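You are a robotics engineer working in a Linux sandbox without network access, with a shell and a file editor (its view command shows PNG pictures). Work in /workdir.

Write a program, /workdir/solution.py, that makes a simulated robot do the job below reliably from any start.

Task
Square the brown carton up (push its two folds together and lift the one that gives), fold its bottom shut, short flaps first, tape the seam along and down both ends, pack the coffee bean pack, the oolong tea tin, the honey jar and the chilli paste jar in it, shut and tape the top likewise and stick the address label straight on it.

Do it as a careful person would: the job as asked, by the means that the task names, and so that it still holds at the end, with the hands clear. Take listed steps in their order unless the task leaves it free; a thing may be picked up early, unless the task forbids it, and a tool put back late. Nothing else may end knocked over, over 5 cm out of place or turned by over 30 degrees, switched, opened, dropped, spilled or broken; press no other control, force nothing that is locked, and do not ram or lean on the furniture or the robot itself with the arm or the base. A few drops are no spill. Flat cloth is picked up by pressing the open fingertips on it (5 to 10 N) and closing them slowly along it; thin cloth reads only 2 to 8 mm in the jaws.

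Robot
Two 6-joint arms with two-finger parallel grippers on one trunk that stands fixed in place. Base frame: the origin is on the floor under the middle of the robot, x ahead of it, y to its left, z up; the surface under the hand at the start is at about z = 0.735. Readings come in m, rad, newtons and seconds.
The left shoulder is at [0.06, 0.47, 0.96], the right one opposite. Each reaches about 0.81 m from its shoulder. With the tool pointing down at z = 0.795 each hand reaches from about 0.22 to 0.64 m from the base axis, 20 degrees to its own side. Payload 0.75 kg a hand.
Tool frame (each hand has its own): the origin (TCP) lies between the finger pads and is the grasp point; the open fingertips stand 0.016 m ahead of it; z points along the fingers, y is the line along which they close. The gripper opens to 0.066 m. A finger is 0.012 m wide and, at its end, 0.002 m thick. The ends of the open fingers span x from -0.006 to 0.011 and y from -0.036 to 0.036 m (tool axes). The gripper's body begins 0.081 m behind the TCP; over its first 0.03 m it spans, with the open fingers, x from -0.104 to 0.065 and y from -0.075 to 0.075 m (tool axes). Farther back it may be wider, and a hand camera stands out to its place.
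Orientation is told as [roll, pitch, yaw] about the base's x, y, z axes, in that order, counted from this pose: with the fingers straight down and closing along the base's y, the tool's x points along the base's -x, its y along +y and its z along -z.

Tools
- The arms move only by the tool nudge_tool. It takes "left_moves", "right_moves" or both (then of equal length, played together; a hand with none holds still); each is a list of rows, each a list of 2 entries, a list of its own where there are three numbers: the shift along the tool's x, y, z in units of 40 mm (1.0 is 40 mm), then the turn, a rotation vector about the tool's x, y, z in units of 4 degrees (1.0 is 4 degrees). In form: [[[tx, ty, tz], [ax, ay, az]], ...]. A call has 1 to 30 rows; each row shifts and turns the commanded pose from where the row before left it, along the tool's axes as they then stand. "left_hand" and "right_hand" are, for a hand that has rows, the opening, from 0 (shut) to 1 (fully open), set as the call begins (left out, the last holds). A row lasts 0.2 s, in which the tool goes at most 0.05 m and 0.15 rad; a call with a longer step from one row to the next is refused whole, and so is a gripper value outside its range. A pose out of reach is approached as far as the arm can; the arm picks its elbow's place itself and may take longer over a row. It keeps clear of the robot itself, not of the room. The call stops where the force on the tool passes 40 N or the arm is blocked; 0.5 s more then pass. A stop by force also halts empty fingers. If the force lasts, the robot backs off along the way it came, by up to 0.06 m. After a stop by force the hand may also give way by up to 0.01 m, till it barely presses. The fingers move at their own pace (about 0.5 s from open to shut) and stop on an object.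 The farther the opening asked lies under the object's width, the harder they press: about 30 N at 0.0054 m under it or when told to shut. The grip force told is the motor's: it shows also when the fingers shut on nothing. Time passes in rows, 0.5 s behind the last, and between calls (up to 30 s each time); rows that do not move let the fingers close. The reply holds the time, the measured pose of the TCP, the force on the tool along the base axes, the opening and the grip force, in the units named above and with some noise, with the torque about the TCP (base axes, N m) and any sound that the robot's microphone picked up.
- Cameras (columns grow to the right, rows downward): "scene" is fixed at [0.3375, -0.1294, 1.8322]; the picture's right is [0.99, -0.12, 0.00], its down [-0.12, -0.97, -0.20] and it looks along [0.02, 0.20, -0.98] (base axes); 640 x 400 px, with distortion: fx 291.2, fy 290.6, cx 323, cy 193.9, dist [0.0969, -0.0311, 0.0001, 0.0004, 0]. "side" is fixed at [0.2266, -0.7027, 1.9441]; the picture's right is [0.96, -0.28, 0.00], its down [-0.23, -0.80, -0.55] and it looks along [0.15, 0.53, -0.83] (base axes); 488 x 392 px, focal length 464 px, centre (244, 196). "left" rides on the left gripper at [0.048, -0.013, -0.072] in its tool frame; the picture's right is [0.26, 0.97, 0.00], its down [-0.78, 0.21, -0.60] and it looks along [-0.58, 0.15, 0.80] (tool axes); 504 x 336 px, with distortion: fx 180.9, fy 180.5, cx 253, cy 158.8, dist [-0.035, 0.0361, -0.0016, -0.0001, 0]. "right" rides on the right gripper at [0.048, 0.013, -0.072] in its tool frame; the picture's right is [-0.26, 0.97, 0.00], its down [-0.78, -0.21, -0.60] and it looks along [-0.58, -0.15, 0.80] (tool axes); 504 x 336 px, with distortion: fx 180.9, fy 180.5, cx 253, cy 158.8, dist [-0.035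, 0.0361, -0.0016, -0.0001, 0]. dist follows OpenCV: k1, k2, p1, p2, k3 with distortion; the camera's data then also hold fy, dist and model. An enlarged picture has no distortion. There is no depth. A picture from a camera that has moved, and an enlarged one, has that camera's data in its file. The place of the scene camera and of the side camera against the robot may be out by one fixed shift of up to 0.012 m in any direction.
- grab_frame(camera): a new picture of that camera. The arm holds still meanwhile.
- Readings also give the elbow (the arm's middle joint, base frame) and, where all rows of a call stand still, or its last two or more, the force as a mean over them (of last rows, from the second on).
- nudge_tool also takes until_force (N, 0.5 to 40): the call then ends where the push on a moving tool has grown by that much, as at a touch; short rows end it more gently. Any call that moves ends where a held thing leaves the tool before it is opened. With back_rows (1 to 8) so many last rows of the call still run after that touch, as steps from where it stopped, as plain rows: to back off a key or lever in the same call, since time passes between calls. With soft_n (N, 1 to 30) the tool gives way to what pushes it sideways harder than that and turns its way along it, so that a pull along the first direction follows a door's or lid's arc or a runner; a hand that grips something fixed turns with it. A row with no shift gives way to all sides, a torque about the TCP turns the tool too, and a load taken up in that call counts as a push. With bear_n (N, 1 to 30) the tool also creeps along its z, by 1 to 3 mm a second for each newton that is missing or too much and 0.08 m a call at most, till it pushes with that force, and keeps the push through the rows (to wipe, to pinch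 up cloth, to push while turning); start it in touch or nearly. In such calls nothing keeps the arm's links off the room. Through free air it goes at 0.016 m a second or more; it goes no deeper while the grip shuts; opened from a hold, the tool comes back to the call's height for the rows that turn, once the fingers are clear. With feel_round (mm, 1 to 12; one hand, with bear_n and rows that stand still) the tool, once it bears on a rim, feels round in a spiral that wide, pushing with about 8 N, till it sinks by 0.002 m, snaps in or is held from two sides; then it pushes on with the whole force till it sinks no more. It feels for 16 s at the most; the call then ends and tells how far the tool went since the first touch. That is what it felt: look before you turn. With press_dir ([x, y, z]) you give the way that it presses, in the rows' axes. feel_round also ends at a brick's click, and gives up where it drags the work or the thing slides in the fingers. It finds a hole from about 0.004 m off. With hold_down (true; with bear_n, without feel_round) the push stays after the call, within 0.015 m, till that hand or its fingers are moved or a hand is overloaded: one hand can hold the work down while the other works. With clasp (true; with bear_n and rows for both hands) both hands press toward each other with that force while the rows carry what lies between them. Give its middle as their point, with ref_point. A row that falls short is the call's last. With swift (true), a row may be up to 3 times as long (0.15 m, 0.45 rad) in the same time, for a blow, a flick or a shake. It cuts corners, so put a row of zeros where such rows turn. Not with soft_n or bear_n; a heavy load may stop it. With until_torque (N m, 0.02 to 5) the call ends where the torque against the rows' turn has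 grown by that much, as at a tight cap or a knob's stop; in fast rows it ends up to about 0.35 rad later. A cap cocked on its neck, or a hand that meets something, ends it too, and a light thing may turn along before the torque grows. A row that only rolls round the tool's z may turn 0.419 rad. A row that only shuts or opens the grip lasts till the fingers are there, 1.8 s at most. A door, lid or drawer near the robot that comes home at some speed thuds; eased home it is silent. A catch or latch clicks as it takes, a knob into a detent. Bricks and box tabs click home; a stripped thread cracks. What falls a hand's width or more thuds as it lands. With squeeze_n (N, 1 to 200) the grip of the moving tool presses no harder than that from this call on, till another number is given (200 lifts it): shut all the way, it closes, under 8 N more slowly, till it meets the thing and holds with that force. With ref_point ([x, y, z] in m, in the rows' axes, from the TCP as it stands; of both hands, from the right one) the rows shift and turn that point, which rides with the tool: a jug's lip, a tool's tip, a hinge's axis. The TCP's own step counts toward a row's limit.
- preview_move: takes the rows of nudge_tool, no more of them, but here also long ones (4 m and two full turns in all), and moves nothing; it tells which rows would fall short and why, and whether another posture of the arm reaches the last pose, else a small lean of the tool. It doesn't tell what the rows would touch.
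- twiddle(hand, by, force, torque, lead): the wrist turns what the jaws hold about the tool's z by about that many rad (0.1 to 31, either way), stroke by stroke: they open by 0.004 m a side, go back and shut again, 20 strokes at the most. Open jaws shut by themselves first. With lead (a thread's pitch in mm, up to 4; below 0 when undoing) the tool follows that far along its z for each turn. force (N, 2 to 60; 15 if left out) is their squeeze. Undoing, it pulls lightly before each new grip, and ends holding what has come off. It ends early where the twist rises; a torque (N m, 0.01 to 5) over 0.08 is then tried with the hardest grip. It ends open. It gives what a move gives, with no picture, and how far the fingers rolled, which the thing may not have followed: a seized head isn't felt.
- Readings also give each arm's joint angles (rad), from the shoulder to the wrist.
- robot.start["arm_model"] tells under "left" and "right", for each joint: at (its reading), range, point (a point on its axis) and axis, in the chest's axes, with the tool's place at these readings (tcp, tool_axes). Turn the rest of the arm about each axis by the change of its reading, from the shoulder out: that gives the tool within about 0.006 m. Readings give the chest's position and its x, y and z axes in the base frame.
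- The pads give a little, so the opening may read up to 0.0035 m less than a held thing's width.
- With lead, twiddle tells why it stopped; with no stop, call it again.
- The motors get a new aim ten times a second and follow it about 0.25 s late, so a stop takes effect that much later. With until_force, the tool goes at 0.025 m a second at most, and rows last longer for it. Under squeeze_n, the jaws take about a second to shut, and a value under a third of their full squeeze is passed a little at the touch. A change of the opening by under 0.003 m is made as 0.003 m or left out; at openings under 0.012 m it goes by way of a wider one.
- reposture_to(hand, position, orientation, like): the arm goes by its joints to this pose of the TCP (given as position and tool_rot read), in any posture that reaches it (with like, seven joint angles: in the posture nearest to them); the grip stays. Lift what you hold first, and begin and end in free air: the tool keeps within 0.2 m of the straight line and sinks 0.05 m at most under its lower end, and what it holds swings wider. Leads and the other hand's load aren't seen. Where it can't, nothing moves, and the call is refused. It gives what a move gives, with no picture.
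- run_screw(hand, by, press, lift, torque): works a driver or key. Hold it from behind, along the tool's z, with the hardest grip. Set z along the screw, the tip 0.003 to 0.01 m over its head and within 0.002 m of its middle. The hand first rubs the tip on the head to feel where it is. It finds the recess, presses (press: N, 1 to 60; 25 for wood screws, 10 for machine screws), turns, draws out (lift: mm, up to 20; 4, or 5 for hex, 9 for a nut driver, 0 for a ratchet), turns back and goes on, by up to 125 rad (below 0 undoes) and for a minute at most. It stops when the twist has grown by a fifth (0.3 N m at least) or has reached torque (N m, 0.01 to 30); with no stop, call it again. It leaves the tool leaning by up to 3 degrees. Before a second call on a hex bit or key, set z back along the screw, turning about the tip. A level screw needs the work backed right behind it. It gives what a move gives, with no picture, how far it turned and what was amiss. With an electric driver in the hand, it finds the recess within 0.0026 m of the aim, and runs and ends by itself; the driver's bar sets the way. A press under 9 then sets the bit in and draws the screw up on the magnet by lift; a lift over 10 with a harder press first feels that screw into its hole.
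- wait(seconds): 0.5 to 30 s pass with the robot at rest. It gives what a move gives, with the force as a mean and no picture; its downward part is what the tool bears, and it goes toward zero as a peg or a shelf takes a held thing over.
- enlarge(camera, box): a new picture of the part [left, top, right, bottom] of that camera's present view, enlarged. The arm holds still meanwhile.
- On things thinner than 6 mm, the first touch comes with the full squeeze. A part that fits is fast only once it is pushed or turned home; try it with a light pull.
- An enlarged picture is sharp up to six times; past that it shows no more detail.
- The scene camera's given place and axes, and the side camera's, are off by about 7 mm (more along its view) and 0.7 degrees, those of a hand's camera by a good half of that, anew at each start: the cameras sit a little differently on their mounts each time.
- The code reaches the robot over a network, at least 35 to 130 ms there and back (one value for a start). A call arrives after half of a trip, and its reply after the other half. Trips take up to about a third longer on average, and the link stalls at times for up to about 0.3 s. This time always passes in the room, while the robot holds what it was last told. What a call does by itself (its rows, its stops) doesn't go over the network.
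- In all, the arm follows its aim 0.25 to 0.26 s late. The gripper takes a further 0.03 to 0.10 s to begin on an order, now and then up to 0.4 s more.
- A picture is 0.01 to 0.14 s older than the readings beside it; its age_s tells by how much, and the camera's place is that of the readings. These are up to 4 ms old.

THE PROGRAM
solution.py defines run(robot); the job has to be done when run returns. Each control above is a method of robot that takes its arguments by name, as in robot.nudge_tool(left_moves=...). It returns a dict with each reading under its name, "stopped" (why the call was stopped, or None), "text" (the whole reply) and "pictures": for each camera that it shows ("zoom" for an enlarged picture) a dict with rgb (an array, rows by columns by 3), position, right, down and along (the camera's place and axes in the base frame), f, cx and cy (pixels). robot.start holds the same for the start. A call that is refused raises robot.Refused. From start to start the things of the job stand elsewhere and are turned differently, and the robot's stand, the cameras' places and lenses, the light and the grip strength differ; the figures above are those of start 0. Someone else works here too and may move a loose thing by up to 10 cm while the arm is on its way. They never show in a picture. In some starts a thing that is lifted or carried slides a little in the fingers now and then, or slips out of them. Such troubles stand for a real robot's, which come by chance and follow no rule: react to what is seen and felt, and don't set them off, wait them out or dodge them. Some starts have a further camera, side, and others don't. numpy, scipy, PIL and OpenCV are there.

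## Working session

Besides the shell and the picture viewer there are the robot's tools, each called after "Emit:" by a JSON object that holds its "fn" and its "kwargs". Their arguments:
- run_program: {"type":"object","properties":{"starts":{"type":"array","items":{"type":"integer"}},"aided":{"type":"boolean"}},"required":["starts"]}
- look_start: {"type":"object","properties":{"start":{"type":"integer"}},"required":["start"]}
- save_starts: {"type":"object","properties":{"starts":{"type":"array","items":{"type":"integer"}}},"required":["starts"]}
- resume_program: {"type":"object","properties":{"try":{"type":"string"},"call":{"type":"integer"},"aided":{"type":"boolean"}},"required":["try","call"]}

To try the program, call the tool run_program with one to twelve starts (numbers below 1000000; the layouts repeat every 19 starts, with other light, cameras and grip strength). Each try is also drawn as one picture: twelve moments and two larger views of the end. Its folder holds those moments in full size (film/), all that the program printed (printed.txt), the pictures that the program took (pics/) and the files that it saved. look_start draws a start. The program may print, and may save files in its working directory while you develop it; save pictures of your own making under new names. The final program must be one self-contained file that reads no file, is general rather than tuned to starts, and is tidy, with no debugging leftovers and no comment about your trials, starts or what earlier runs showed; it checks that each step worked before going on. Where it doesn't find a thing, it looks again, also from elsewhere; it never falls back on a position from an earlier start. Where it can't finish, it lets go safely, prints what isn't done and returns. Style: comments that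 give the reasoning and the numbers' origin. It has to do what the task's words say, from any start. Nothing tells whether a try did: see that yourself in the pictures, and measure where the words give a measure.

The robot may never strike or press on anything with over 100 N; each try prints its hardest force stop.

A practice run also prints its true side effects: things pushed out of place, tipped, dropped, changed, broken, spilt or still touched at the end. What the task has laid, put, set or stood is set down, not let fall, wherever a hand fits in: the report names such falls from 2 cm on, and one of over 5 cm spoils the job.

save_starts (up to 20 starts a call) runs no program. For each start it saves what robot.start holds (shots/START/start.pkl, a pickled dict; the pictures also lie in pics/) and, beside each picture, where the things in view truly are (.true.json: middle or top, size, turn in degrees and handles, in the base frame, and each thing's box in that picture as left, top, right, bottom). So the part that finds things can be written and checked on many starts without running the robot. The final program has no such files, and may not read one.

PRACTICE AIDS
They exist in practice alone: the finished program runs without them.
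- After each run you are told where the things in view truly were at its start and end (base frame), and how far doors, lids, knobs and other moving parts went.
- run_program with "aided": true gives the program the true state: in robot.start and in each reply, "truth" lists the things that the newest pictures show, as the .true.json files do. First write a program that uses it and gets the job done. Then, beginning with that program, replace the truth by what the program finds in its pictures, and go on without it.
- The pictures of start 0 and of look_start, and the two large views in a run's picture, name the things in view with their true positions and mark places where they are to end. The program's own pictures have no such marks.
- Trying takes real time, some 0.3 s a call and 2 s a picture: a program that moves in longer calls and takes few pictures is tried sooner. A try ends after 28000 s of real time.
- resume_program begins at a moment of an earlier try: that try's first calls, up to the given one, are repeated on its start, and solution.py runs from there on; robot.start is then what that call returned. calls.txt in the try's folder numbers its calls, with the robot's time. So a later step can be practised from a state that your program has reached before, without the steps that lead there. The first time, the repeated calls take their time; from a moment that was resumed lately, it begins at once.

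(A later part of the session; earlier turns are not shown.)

```bash
cd /workdir && wc src/*.py && cat src/d_steps.py | head -520
```

```text
   199    877   5893 src/a_math.py
   490   3333  26160 src/b_rig.py
   211   1252  10000 src/c1_view.py
   135    992   8294 src/c2_cameras.py
   154   1160   8739 src/c3_eyes.py
   165   1302   9380 src/c4_carton.py
   208   1523  12634 src/c5_eyes.py
  1017   6349  53518 src/d_steps.py
    14     38    388 src/e_run.py
  2593  16826 135006 total


# --------------------------------------------------------------------- steps

ROLLS = ((1, 1), (-1, -1), (1, -1), (-1, 1))
GUN_BALLS = np.array([[0.027 * np.cos(a), 0.027 * np.sin(a), 0, 0.027] for a in np.arange(8) * np.pi / 4]
                     + [[u, -0.026, 0, 0.022] for u in (-0.11, -0.145, -0.175)]
                     + [[0.07, -0.035, 0, 0.025], [0.1, -0.055, 0, 0.022]])
FINGER_ENDS = np.array([[x, y, TIP] for x in (-0.006, 0.007) for y in (-0.035, -0.033, 0.033, 0.035)])
LEFT_CORNER = vec(-0.005, 0.033, TIP)
# wall angle; left hand: height, roll, tilt, swing, lean
AT_FOLD = np.array([(20, 0, -12, 28, 45, 0), (30, 0.003, -8, 28, 60, 4), (45, 0.005, 0, 22, 85, 18),
                    (60, 0.005, 0, 10, 90, 28), (75, 0.005, 0, 0, 90, 35), (88, 0.005, 0, 0, 90, 40)])
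ALONG = 0, -0.03, 0.03
SQUEEZES = list(product((0, 0.03, 0.06, 0.09), ALONG, (1, -1)))
BOTTOM_UP, UPRIGHT = 0.912, 0.838
FORK = 0.04
LABEL_PLACE = vec(-0.031, 0, CARD), rot_z(np.pi / 2)


def left_at_fold(along, angle, gap, least=0.0, late=1.0):
    low, roll, tilt, swing, lean = (np.interp(angle, AT_FOLD[:, 0], column) for column in AT_FOLD.T[1:])
    lean *= (lean / AT_FOLD[-1, -1]) ** (late - 1)
    across = rot_z(-swing * DEG) @ -Y
    axes = rot_x(-lean * DEG) @ axes_zy(across * np.tan(tilt * DEG) - Z, -across) @ rot_y(roll * DEG)
    return posed(axes, LEFT_CORNER, vec(along, gap, max(low, least) - ((FINGER_ENDS - LEFT_CORNER) @ axes[2]).min()))


def outer_tip(roll):
    return vec(0, -0.033 * roll, TIP)


def right_fold(along, angle, reach=0.15):
    return vec(along, -0.22, CARD) + rot_x(-angle * DEG) @ -Y * reach


def right_at_fold(along, angle, gap, roll):
    return posed(axes_zx(Y * np.tan(15 * DEG) - Z, -X * roll), outer_tip(roll), right_fold(along, angle, 0.152 + gap))


def at_folds(fold, option, angle, gap, up=0.0):
    shift, along, roll = option
    fold = shifted(fold, Z * up - Y * shift * max(angle - 25, 0) / 35)
    return {"left": compose(fold, left_at_fold(along, angle, gap)),
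            "right": compose(fold, right_at_fold(along, angle, min(gap, -0.008) if angle > 40 else gap, roll))}


def squeezing(fold, option):
    stops = ((2, 0.008, 0.05), (2, 0.006), (2, -0.007), (20, -0.012), (30, -0.009), (45, -0.004), (60, -0.002),
             (45, -0.005), (30, -0.005), (20, -0.004), (20, 0.008), (20, 0.01, 0.06))
    return by_hand([at_folds(fold, option, *stop) for stop in stops])


def astride(along, angle, gap, roll, tilt, pitch):
    axes = rot_y(-pitch * DEG) @ axes_zx(Y * np.tan(tilt * DEG) - Z, -X * roll)
    fold = right_fold(along, angle)
    edge = fold + rot_x(-angle * DEG) @ -Z * CARD
    z = fold[2] + CARD - FORK * axes[2, 1] * roll + 0.006 * abs(axes[2, 0])
    slope = min(-axes[1, 2] / axes[2, 2], 1 / np.tan(angle * DEG))
    return posed(axes, vec(0, -FORK / 2 * roll, TIP), vec(along, edge[1] + max(edge[2] - z, 0) * slope - gap, z))


class Opening(NamedTuple):
    """One way of opening the lying carton out, from the frame at its left fold and the angle that its wall has."""

    fold: tuple
    start: float
    shift: float        # how far the carton is pushed to the right meanwhile
    steep: float        # from which wall angle on
    late: float         # over 1, the left hand leans later
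    along: float        # the hands' place along the folds
    roll: int           # and the right hand's posture
    tilt: float
    pitch: float

    def fold_at(self, share=1.0):
        return shifted(self.fold, Y * (0.004 - self.shift * share))

    def together(self, rig, angle, down=-1.0, away=0.0, up=0.0):
        angle, steep = max(angle, self.start), max(self.start, self.steep)
        fold = shifted(self.fold_at(np.clip((angle - steep) / max(self.steep + 43 - steep, 5), 0, 1)), Z * up)
        high, slope = np.interp(angle, (22, 42, 60, 90), (0.0055, 0.0095, 0.014, 0.03)), max(angle, 35) * DEG
        left = left_at_fold(self.along, angle, (CARD - (high - CARD) * np.cos(slope)) / np.sin(slope), high, self.late)
        right = astride(self.along, angle, away, self.roll, self.tilt, self.pitch * min(angle / 90, 1) ** 2)
        spring = Y * np.interp(angle, (self.start, 99), (0, 4))
        return {"left": rig.pressing("left", compose(fold, left), -spring),
                "right": rig.pressing("right", compose(fold, right), spring - Z * down)}

    def alone(self, rig, angle, down, more=0.0):
        arc = right_fold(0, angle) - right_fold(0, 99) + Y * more - Z * (MAX_OPENING - FORK) / 2 * np.sin(self.tilt * DEG)
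        pose = shifted(astride(self.along, 99, 0, self.roll, self.tilt, self.pitch), arc)
        return rig.pressing("right", compose(self.fold_at(), pose), Y * 2 * (down > 2) - Z * down)

    def back(self, rig, more=0.0):
        way = [self.alone(rig, *stop, more) for stop in ((122, 1.5), (110, 1), (98, 0), (90, -1))]
        return way + [shifted(way[-1], Z * 0.045)]

    def routes(self, rig):
        stops = (0, -1, 0.016, 0.05), (0, -1, 0.016), (0, -1, -0.005), (30, -1, -0.006), (42, 0, -0.003), (56, 0.5), (70, 1.5), (85, 3), (92, 5), (99, 7)
        routes = by_hand([self.together(rig, *stop) for stop in stops])
        routes["left"] += [drawn_back(routes["left"][-1], 0.025), shifted(drawn_back(routes["left"][-1], 0.07), Z * 0.03)]
        routes["right"] += [self.alone(rig, *stop) for stop in ((99, 7), (108, 5), (118, 3.5), (127, 3), (135, 3))] + self.back(rig)
        return routes


def aimed(head, dip, roll):
    return axes_zx(rot_z(head * DEG) @ rot_y(dip * DEG) @ X, roll * Z)


def tip_at(frame, axes, at):
    return compose(frame, posed(axes, POINT, at))


def drawn_back(pose, distance):
    return shifted(pose, -pose[1][:, 2] * distance)


def flap_push(top, out, head, along, roll, angles, steepest=50):
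    return [tip_at(top, aimed(head, np.clip(28 + a / 4, 28, steepest), roll),
                   on_flap(out, a, 0.06 - 0.008 * np.clip(a / 90, 0, 1)) + along) for a in angles]


def by_hand(stops):
    """Routes out of a list of stops, each a pose for both hands."""
    return {hand: [stop[hand] for stop in stops] for hand in HANDS}


class Job:
    def __init__(self, rig, eyes):
        self.rig, self.eyes = rig, eyes
        self.busy = ()                  # the hands that must stay where they are
        self.looked = None              # what was looked at last, and the robot's time then
        self.grasp = None               # while the gun is held: the tool's pose in its frame
        self.gun_home, self.gun_put_back = None, True
        self.packed, self.strips, self.turns, self.smoothed = [], 0, 0, False
        self.twist = None
        self.heights = iter((0, -0.001, 0.0007) * 9)

    def look(self, name, wide=False):
        """Finds a thing: with the hands out of the way, else widely with the arms parked, else from a hand's camera."""
        rig, eyes = self.rig, self.eyes
        if self.looked != (name, rig.reading["time"]):
            free = [hand for hand in HANDS if hand not in self.busy]
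            for hand in free:
                self.step_aside(hand, name)
            if wide or not eyes.find(name, eyes.view_of(name, False), False):
                self.park(*free)
                if not eyes.find(name, eyes.view_of(name, True), True) and not any(self.look_from(hand, name) for hand in free):
                    raise Trouble(f"the {name} is not to be found")
            self.looked = name, rig.reading["time"]
        return eyes.carton.top if name == "carton" else eyes.at[name]

    def step_aside(self, hand, name):
        """Takes a hand out to its side if it hides a thing from the scene camera."""
        rig, arm = self.rig, self.rig.arms[hand]

        def hides(q):
            return self.eyes.hides(rig.arm_balls(hand, q), name) > 0.05

        rig.withdraw(hand)
        if not hides(arm.goal):
            return
        for out, back, up in product((0.07, 0.14, 0.22), (0, -0.07), (0.02, 0.07)):
            end = shifted(rig.goal(hand), vec(back, out * SIDE[hand], up))
            track = arm.track(rig.sample({hand: [end]}, 0.035, 0.12)[hand], arm.goal)
            if track and not hides(track[-1]) and rig.gaps(hand, track).min() > 0.015 and rig.follow({hand: track}):
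                return
        self.park(hand)

    def look_from(self, hand, name):
        """Looks for a thing with a hand's camera, from 0.35 m off."""
        rig, eyes = self.rig, self.eyes
        target = eyes.carton.lid()[0][0] if name == "carton" else eyes.at[name][0]
        ahead = place(eyes.cameras.mount[hand], vec(0, -0.14, 0.32))        # in the picture's upper part, over the fingers
        head = heading(target - SHOULDER[hand]) / DEG
        try:
            rig.enter(list(product((70, 55, 40), (1, -1))), lambda option: {hand: [posed(aimed(head, *option), ahead, target)] * 2}, "look")
        except Trouble:
            return False
        view = eyes.close_up(hand)
        return eyes.find(name, view, True, wood_tints(Plan([view], vec(*target[:2], TABLE), (0.3, 0.3))))

    def begin(self, name, options, routes_of, what, opening, skip=()):
        """Looks at a thing and takes the hands to the start of the best of its routes: anew, if it has moved by then.

        The check with the hands over it is the less sure one; where a second look refutes it, it is not made again."""
        seen = None
        for _ in range(4):
            pose = self.look(name)
            option, routes = self.rig.enter(options() if callable(options) else options, partial(routes_of, pose), what, (name, *skip), opening)
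            if seen and apart(seen, pose)[0] < 0.004 or not self.eyes.moved(name, next(iter(routes))):
                self.rig.settle(*routes, rounds=3)
                return pose, option, routes
            seen, self.looked = pose, None
        raise Trouble(f"the {name} does not stay in its place")

    def seen(self):
        self.look("carton")
        return self.eyes.carton

    def play(self, routes, first, last=None, **how):
        return self.rig.move({hand: route[first:last] for hand, route in routes.items()}, **how)

    def park(self, *hands):
        """Takes hands out to their own side, where they hide nothing from the scene camera."""
        rig = self.rig
        for hand in hands:
            side = SIDE[hand]
            if norm(rig.goal(hand)[0] - vec(0.14, 0.7 * side, 1.12)) > 0.01:
                rig.enter((0.8, 0, 1.6), lambda yaw: {hand: [(vec(0.14, 0.7 * side, 1.12), rot_z(yaw * side) @ DOWN)] * 2}, "park")

    def get_ready(self):
        """Calibrates arms and cameras against each other, and finds the things."""
        rig, cameras = self.rig, self.eyes.cameras
        # Until then the hands' places are some centimetres in doubt: they keep over all that stands on the table.
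        rig.room.put("all", BASE, (vec(0.6, 0, 0.78), vec(0.6, 1, 0.05)), (vec(0.8, 0, 0.87), vec(0.17, 0.8, 0.17)),
                     (vec(0.8, 0.8, 1), vec(0.31, 0.29, 1)))
        self.park(*HANDS)
        table, heights = self.eyes.take_stock()
        looks = []
        for hand in HANDS:
            for q in cameras.POSTURES:
                if rig.gaps(hand, [q], HANDS)[0] > 0.015:
                    rig.travel(hand, q)
                    looks.append((hand, *cameras.from_hand(hand), rig.arms[hand].way.copy()))
            self.park(hand)
        sights, left = cameras.calibrate(table, heights, looks)
        if left > 0.4 * DEG or min(sum(sight[0] == hand for sight in sights) for hand in HANDS) < 6:
            raise Trouble("the cameras do not agree on where the arms are")
        rig.room.remove("all")
        self.eyes.take_stock()
        for name in self.eyes.unsure:
            self.look(name, wide=True)

    def work_place(self, taping=False):
        """Where the standing carton is worked on."""
        at = {name: pose[0][1] for name, pose in self.eyes.at.items()}
        height = self.eyes.carton.top[0][2] if not self.eyes.carton.lies() else BOTTOM_UP
        y = max(0.02, at["label"] + 0.4 if height < 0.9 else 0)
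        if not taping:
            y = min(y, 0.09, *(at[name] - 0.31 for name in GOODS if name not in self.packed))
        x = max(0.4, self.eyes.corner[0] + 0.085)
        return vec(x, max(y, at["gun"] + 0.2, x - 0.415), height), np.eye(3)

    # ------------------------------------------------------------ squaring

    def make_room(self, good):
        """Slides the flat or barely opened carton, under two fingertips, to where both hands fit at its folds."""
        rig, eyes, skew = self.rig, self.eyes, self.seen().skew
        fold = Y * FLAT[1] - Z * FLAT[2], np.eye(3)
        folds = np.array([[x, y, 0, 0] for x in np.linspace(-FLAT[0], FLAT[0], 26) for y in (-FLAT[1], FLAT[1])])
        hands = np.concatenate([balls_at(pose, hand_balls(MAX_OPENING)) for along in ALONG for stop in ((2, 0.006), (30, -0.008))
                                for pose in at_folds(fold, (0, along, 1), *stop).values()])

        def merit(flat):
            at = compose(flat, fold)
            if skew < 83:
                return self.room_to_open(at, skew, 0.7)
            # The squeeze drags the carton about 8 mm away from the robot, and leaves its wall at 17 degrees.
            first = rig.best(SQUEEZES, partial(squeezing, at), ("carton", "table"), MAX_OPENING, 0.7)[0]
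            return min(first, self.room_to_open(shifted(at, X * 0.008), 73, min(first, 0.7))) if first > 0 else first

        def gaps(flats, balls):
            return rig.room.gaps(np.array([balls_at(flat, balls) for flat in flats]), ("carton", "table"))

        def fit(flats):
            return np.minimum(gaps(flats, hands).reshape(len(flats), len(ALONG), -1).min(2).max(1), 0.012)

        def target(flat):
            changes = np.array(list(product(np.arange(-4, 6) * 0.015, np.arange(-4, 6) * 0.01, np.arange(-6, 7) * 3 * DEG)))
            flats = [nudged(flat, change) for change in changes]
            x, yaw = flat[0][0] + changes[:, 0], heading(flat[1][:, 0]) + changes[:, 2]
            # On its way the carton must come no nearer to its neighbours than it is, or than 5 mm.
            room = min(gaps([flat], folds).min(), 0.005)
            brush = np.min([gaps([nudged(flat, change * t) for change in changes], folds).min(1) - room for t in (0.2, 0.4, 0.7, 1)], axis=0)
            worth = (fit(flats) + 3 * np.minimum(brush, 0) - np.abs(np.clip(x, max(0.365, eyes.corner[0] + 0.1), 0.47) - x)
                     - 0.03 * (np.hypot(*changes.T[:2]) + np.abs(x - 0.45) / 2) - 0.005 * (np.abs(changes[:, 2]) + np.abs(yaw)))
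            # That is a quick guess. The best places by it are tried with the whole move, and the arms' reach.
            best = -np.inf, flat
            for index in np.argsort(-worth)[:40]:
                if best[0] < worth[index] + 0.0084:
                    best = max(best, (worth[index] + 0.012 * min(merit(flats[index]), 0.7), flats[index]), key=lambda pair: pair[0])
                    if os.environ.get('TARGET'): P('     ', np.round(changes[index] * [1000, 1000, 1 / DEG]), round(worth[index] * 1000, 1), round(merit(flats[index]), 2))  # DEV
            return best[1]

        def routes_of(_, option):
            dip, rolls = option
            flat, over = eyes.carton.flat(), 0.035 + 0.15 * np.cos(skew * DEG)
            stops = [(flat, over, 0), (flat, 0.006, 0), (flat, -0.001, 3), (to, -0.001, 3), (to, over, 0)]
            return {hand: [rig.pressing(hand, tip_at(BASE, aimed(-55 * side, dip, roll), place(pose, vec(-0.03, 0.15 * side, up + 0.005 - 0.002 * side))), -Z * force)
                           for pose, up, force in stops] for (hand, side), roll in zip(SIDE.items(), rolls)}

        for _ in range(3):
            flat, skew = self.seen().flat(), self.seen().skew
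            P('   FIT', fit([flat]), round(merit(flat), 2))  # DEV
            if merit(flat) > good and (flat[0][0] > 0.355 or skew < 83):
                return
            to = target(flat)
            if max(apart(flat, to)) < 0.001:
                return
            P('   SLIDE', np.round((to[0] - flat[0]) * 1000), round((heading(to[1][:, 0]) - heading(flat[1][:, 0])) / DEG), fit([to]))  # DEV
            _, _, routes = self.begin("carton", [(82, rolls) for rolls in ROLLS], routes_of, "slide the flat carton", 0, ("table",))
            self.play(routes, 1, 2, step=0.012)
            self.play(routes, 2, 4, step=0.005)
            self.play(routes, 4, step=0.012)
            eyes.expect_lying(compose(to, fold), skew)

    def square(self):
        if self.seen().skew > 83:
            self.make_room(0.55)
        if self.seen().skew > 83:
            self.squeeze(next(self.heights))
            self.park(*HANDS)
        if 55 < self.seen().skew < 83:
            self.make_room(0.1)
        if self.seen().skew < 83:
            self.open_out()

    def squeeze(self, higher):
        rig, eyes = self.rig, self.eyes
        raised = {hand: 0.0 for hand in HANDS}

        def hands(option, *stop):
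            return {hand: shifted(pose, Z * raised[hand]) for hand, pose in at_folds(eyes.carton.left_fold(), option, *stop).items()}

        def routes_of(_, option):
            routes = squeezing(eyes.carton.left_fold(), option)
            return {hand: [shifted(pose, Z * raised[hand]) for pose in route] for hand, route in routes.items()}

        _, option, _ = self.begin("carton", SQUEEZES, routes_of, "squeeze the folds", MAX_OPENING, ("table",))
        points = {"left": LEFT_CORNER, "right": outer_tip(option[2])}

        def span():
            return norm(np.subtract(*(place(rig.pose(hand), points[hand]) for hand in HANDS)))

        def told():  # DEV
            return round(span() * 1000, 1), *[np.round(rig.miss(hand, points[hand]) * 1000, 1) for hand in HANDS], *[np.round(rig.force(hand)) for hand in HANDS]  # DEV

        rig.move(hands(option, 2, 0.007, 0.012), step=0.015)
        rig.settle(*HANDS)
        touch = hands(option, 2, 0.006)
        touch["right"] = shifted(touch["right"], -Z * 0.0078)
        rig.move({hand: shifted(pose, -Z * 0.004) for hand, pose in touch.items()}, step=0.005)
        for hand, more in (("left", 0.0005), ("right", higher)):
            raised[hand] = np.clip(place(rig.pose(hand), points[hand])[2] - place(touch[hand], points[hand])[2], -0.003, 0.003) + more
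        rig.move(hands(option, 2, 0.003), step=0.005)
        for hand in HANDS:
            rig.settle(hand, point=points[hand], within=vec(0.002, 0.0015, 0.0006), rounds=8)
        P('   SET', np.round([raised[hand] * 1000 for hand in HANDS], 1), *told())  # DEV
        rig.swivel({hand: -eyes.carton.top[1][:, 1] * side * 0.01 for hand, side in SIDE.items()})
        flat = span()
        P('   FLAT', *told())  # DEV
        if DRY: flat = 0.37  # DEV
        push, opened = 0.007, False
        while not opened and flat > 0.361 and push < 0.04 and abs(rig.force("right")[1]) < 27:
            push += 0.005
            raised["left"] += 0.001 + np.clip((rig.force("left")[2] - 6) / 3000, -0.002, 0.005)
            try:
                for angle in (8, 20):
                    rig.move(hands(option, angle, -push), step=0.008)
            except Stop:
                break
            P('   PUSH', round(push * 1000), round(raised["left"] * 1000, 1), *told())  # DEV
            opened = flat - span() > 0.0023
            if DRY: opened, flat = True, span() + 0.005  # DEV
        self.eyes.note("20")  # DEV
        raised["left"] = 0.0
        if opened and flat - span() < 0.02:
            routes = routes_of(None, option)
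            self.play(routes, 3, 7, step=0.006)
            self.eyes.note("60")  # DEV
            self.play(routes, 7, step=0.008)
            eyes.expect_lying(eyes.carton.left_fold(), 70)
        else:
            rig.move(by_hand([hands(option, *stop) for stop in ((12, -0.008), (1, -0.005), (2, 0.006), (2, 0.008, 0.05))]), step=0.006)

    def openings(self, fold, skew):
        """The ways of opening the carton out that are worth trying, those that end near the work place first."""
        walls = np.array([[x, y + np.cos(angle * DEG) * r, np.sin(angle * DEG) * r, 0.012] for y, angle in ((0, 43), (-0.22, 100))
                          for x in np.linspace(-0.13, 0.13, 10) for r in np.linspace(0.03, 0.155, 7)])

        def is_free(shift):
            there = shifted(fold, Y * (0.004 - shift))
            return there[0][1] > 0.03 and self.rig.room.gaps(balls_at(there, walls), ("carton", "table")).min() > 0

        wanted = fold[0][1] - 0.11 - self.work_place()[0][1]
        shifts = sorted(filter(is_free, np.arange(0, 0.125, 0.015)), key=lambda s: abs(s - wanted)) or [0.06]
        return [Opening(fold, np.clip(90 - skew, 10, 80), shift, steep, late, along, *right)
                for steep, late in ((42, 1), (28, 1), (28, 3.5)) for shift in shifts for along in ALONG
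                for right in ((1, 20, 12), (1, 20, 25), (1, 28, 25), (1, 22, 0), (-1, 22, 25))]

    def room_to_open(self, fold, skew, enough):
        options = [way for way in self.openings(fold, skew) if way.pitch == 12 or way.tilt == 28]
        return self.rig.best(options, lambda way: way.routes(self.rig), ("carton", "table"), MAX_OPENING, enough)[0]

    def open_out(self):
        rig, eyes = self.rig, self.eyes
        _, way, routes = self.begin("carton", lambda: self.openings(eyes.carton.left_fold(), eyes.carton.skew),
                                    lambda _, way: way.routes(rig), "open the carton out", MAX_OPENING, ("table",))
        self.play(routes, 1, 2, step=0.012, opening={"right": FORK})
        rig.settle(*HANDS, point=LEFT_CORNER, within=0.001)
        self.eyes.note("42")  # DEV
        self.play(routes, 2, 10, step=0.006)
        rig.move({"right": routes["right"][10]}, step=0.003, opening={"right": MAX_OPENING})
        self.eyes.note("42")  # DEV
        rig.move({"left": routes["left"][10:]}, step=0.012)
        eyes.expect_lying(way.fold_at(), -5)
        self.park("left")
        self.eyes.note("alone")  # DEV
        if DRY: rig.miss = lambda *_: vec(0, 0, 1)  # DEV
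        if rig.miss("right")[2] < 0.005:
            rig.move({"right": shifted(rig.goal("right"), Z * 0.06)})
            eyes.expect_lying(way.fold_at(), 65)
            return
        rig.move({"right": routes["right"][11:15]}, step=0.006)
        if DRY: del rig.miss  # DEV
        more = 0.0
        while rig.pose("right")[0][2] > way.alone(rig, 133, 0)[0][2] and more < 0.04:
            if DRY: break  # DEV
            more += 0.007
            rig.move({"right": way.alone(rig, 135, 3, more)}, step=0.005)
        P('   MORE', more, round((rig.pose("right")[0][2] - way.alone(rig, 135, 0)[0][2]) * 1000, 1))  # DEV
        self.eyes.note("137")  # DEV
        rig.move({"right": way.back(rig, more)}, step=0.007)
        eyes.expect_lying(shifted(way.fold_at(), Y * (more + 0.01)), 3)

    def line_up(self):
        """Pushes the lying carton by its upper flap's edge to where the hands have room between it and the robot."""
        def plan(top):
            shift = 0.462 - 0.05 * (top[0][1] + LONG) - top[0][0]
            out = -X if shift > -0.03 else X
            return [(out, Y * 0.07), (out, -Y * 0.07)], -heading(top[1][:, 0]), X * (max(shift, 0.004) if shift > -0.03 else shift)

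        for _ in range(3):
            _, askew, shift = plan(self.seen().lid()[0])
            if 0 < shift[0] < 0.008 and abs(askew) < 7 * DEG:
                return
            self.push(plan)

    # --------------------------------------------------------------- flaps

    def fold_short(self, start=-25):
        def routes_of(top, rolls):
            return {hand: flap_push(top, Y * side, -90 * side, 0, roll, (start, 0, 30, 60, 90, 97, 70, 25), 45)
                    for (hand, side), roll in zip(SIDE.items(), rolls)}

        _, _, routes = self.begin("carton", ROLLS, routes_of, "fold the short flaps", 0)
        self.play(routes, 1, 6, step=0.01)
        self.play(routes, 6, step=0.015)
        self.eyes.expect(upper=(*self.eyes.carton.upper[:2], 46, 46))

    def fold_long(self):
        rig = self.rig

        def fork(angle, roll):
            return posed(aimed(-90, 45, roll), POINT, on_flap(Y, angle, 0.035, 0.006) + X * WIDE)

        def routes_of(top, rolls):
            # The pushes face each other, or they would shear the open carton till the short flaps jam between the long ones.
            right = [tip_at(top, aimed(75, 45, rolls[1]), on_flap(-Y, a, 0.05, 0.006) + X * x)
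                     for a, x in ((-10, 0.05), (36, 0.05), (66, 0.045), (92, -0.02))]
            left = [compose(top, pose) for pose in [shifted(fork(-10, rolls[0]), Y * 0.03)] + [fork(a, rolls[0]) for a in (30, 60, 87)]]
            routes = {"left": left + [compose(top, with_flap(X, 40, fork(87, rolls[0])))], "right": right}
            for hand, side in SIDE.items():
                routes[hand][3] = rig.pressing(hand, routes[hand][3], top[1] @ vec(0, -2 * side, -3))
            return routes

        if max(self.seen().upper[:2]) > 12:     # an earlier try has left a long flap leaning inward
            self.bend_long(max(self.seen().upper[:2]), -12, 2)
        top, rolls, routes = self.begin("carton", ROLLS, routes_of, "take the far flap", 0.025)
        rig.grip({"right": 0}, rows=1)
        self.play(routes, 1, 4, step=0.008)
        rig.take(["left"], CARD)
        self.eyes.note("forked")  # DEV

        def turned(*angles):
            return [compose(top, with_flap(X, a, fork(87, rolls[0]))) for a in angles]

        rig.move({"left": turned(10, 20, 30, 41)}, step=0.005, turn=0.06)
        rig.move({"right": shifted(rig.goal("right"), top[1] @ vec(-0.01, -0.08, 0.05))}, step=0.015)
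        self.eyes.expect(upper=(35, 0, 87, 50))
        self.eyes.note("right off")  # DEV

        def near(option):
            return {"right": flap_push(top, -X, option[0], Y * 0.055, option[1], (-25, 0, 25, 50, 70, 90))}

        _, routes = rig.enter([(head, roll) for head in (50, 60, 40, 70) for roll in (-1, 1)], near, "fold the near flap", ("carton", "left"), 0)
        rig.settle("right", rounds=3)
        self.play(routes, 1, step=0.008)
        rig.move({"right": shifted(rig.goal("right"), -Z * 0.02)}, step=0.008)
        self.eyes.note("near shut")  # DEV
        rig.move({"left": turned(25, 10)}, step=0.008)
        rig.release(0.022)
        rig.move({"left": drawn_back(rig.goal("left"), 0.09)}, step=0.012)
        self.eyes.expect(upper=(15, 90, 90, 90))

        def far(option):
            return {"left": flap_push(top, X, option[0], Y * 0.088, option[1], (-22, 0, 25, 50, 70, 90, 100))}

        _, pushed = rig.enter([(head, roll) for head in (-110, -100, -90, -80) for roll in (-1, 1)], far, "fold the far flap", ("carton", "right"), 0)
        rig.settle("left", rounds=3)
        self.play(pushed, 1, step=0.008)
        self.eyes.note("far shut")  # DEV
        rig.move({"right": routes["right"][:2:-1], "left": pushed["left"][5:2:-1]}, step=0.012)
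        rig.move({hand: shifted(rig.goal(hand), Z * 0.05 + Y * side * 0.05) for hand, side in SIDE.items()})
        self.eyes.expect(upper=(48, 48, 60, 60))

    def bend_long(self, start, end, rest):
        """Two fingertips push the long flaps from the angle `start` to `end`; the pushes cancel, so the carton stays."""
        sense = np.sign(start - end)

        def routes_of(top, option):
            dip, rolls = option
            arc = [(a, 0.06) for a in np.r_[start + 18 * sense, np.linspace(start, end, 5), np.linspace(end, start, 4)[1:3]]]
            return {hand: [shifted(tip_at(top, aimed(-90 * side, dip, roll), on_flap(X * side, a, r, -0.007 * sense) + Y * side * 0.004), Z * up)
                           for (a, r), up in zip([arc[0]] + arc + [arc[-1]], [0.045] + [0] * len(arc) + [0.06])]
                    for (hand, side), roll in zip(SIDE.items(), rolls)}

        _, _, routes = self.begin("carton", [(dip, rolls) for dip in (50, 42) for rolls in ROLLS], routes_of, "bend the long flaps", 0)
        self.play(routes, 1, 7, step=0.008)
```

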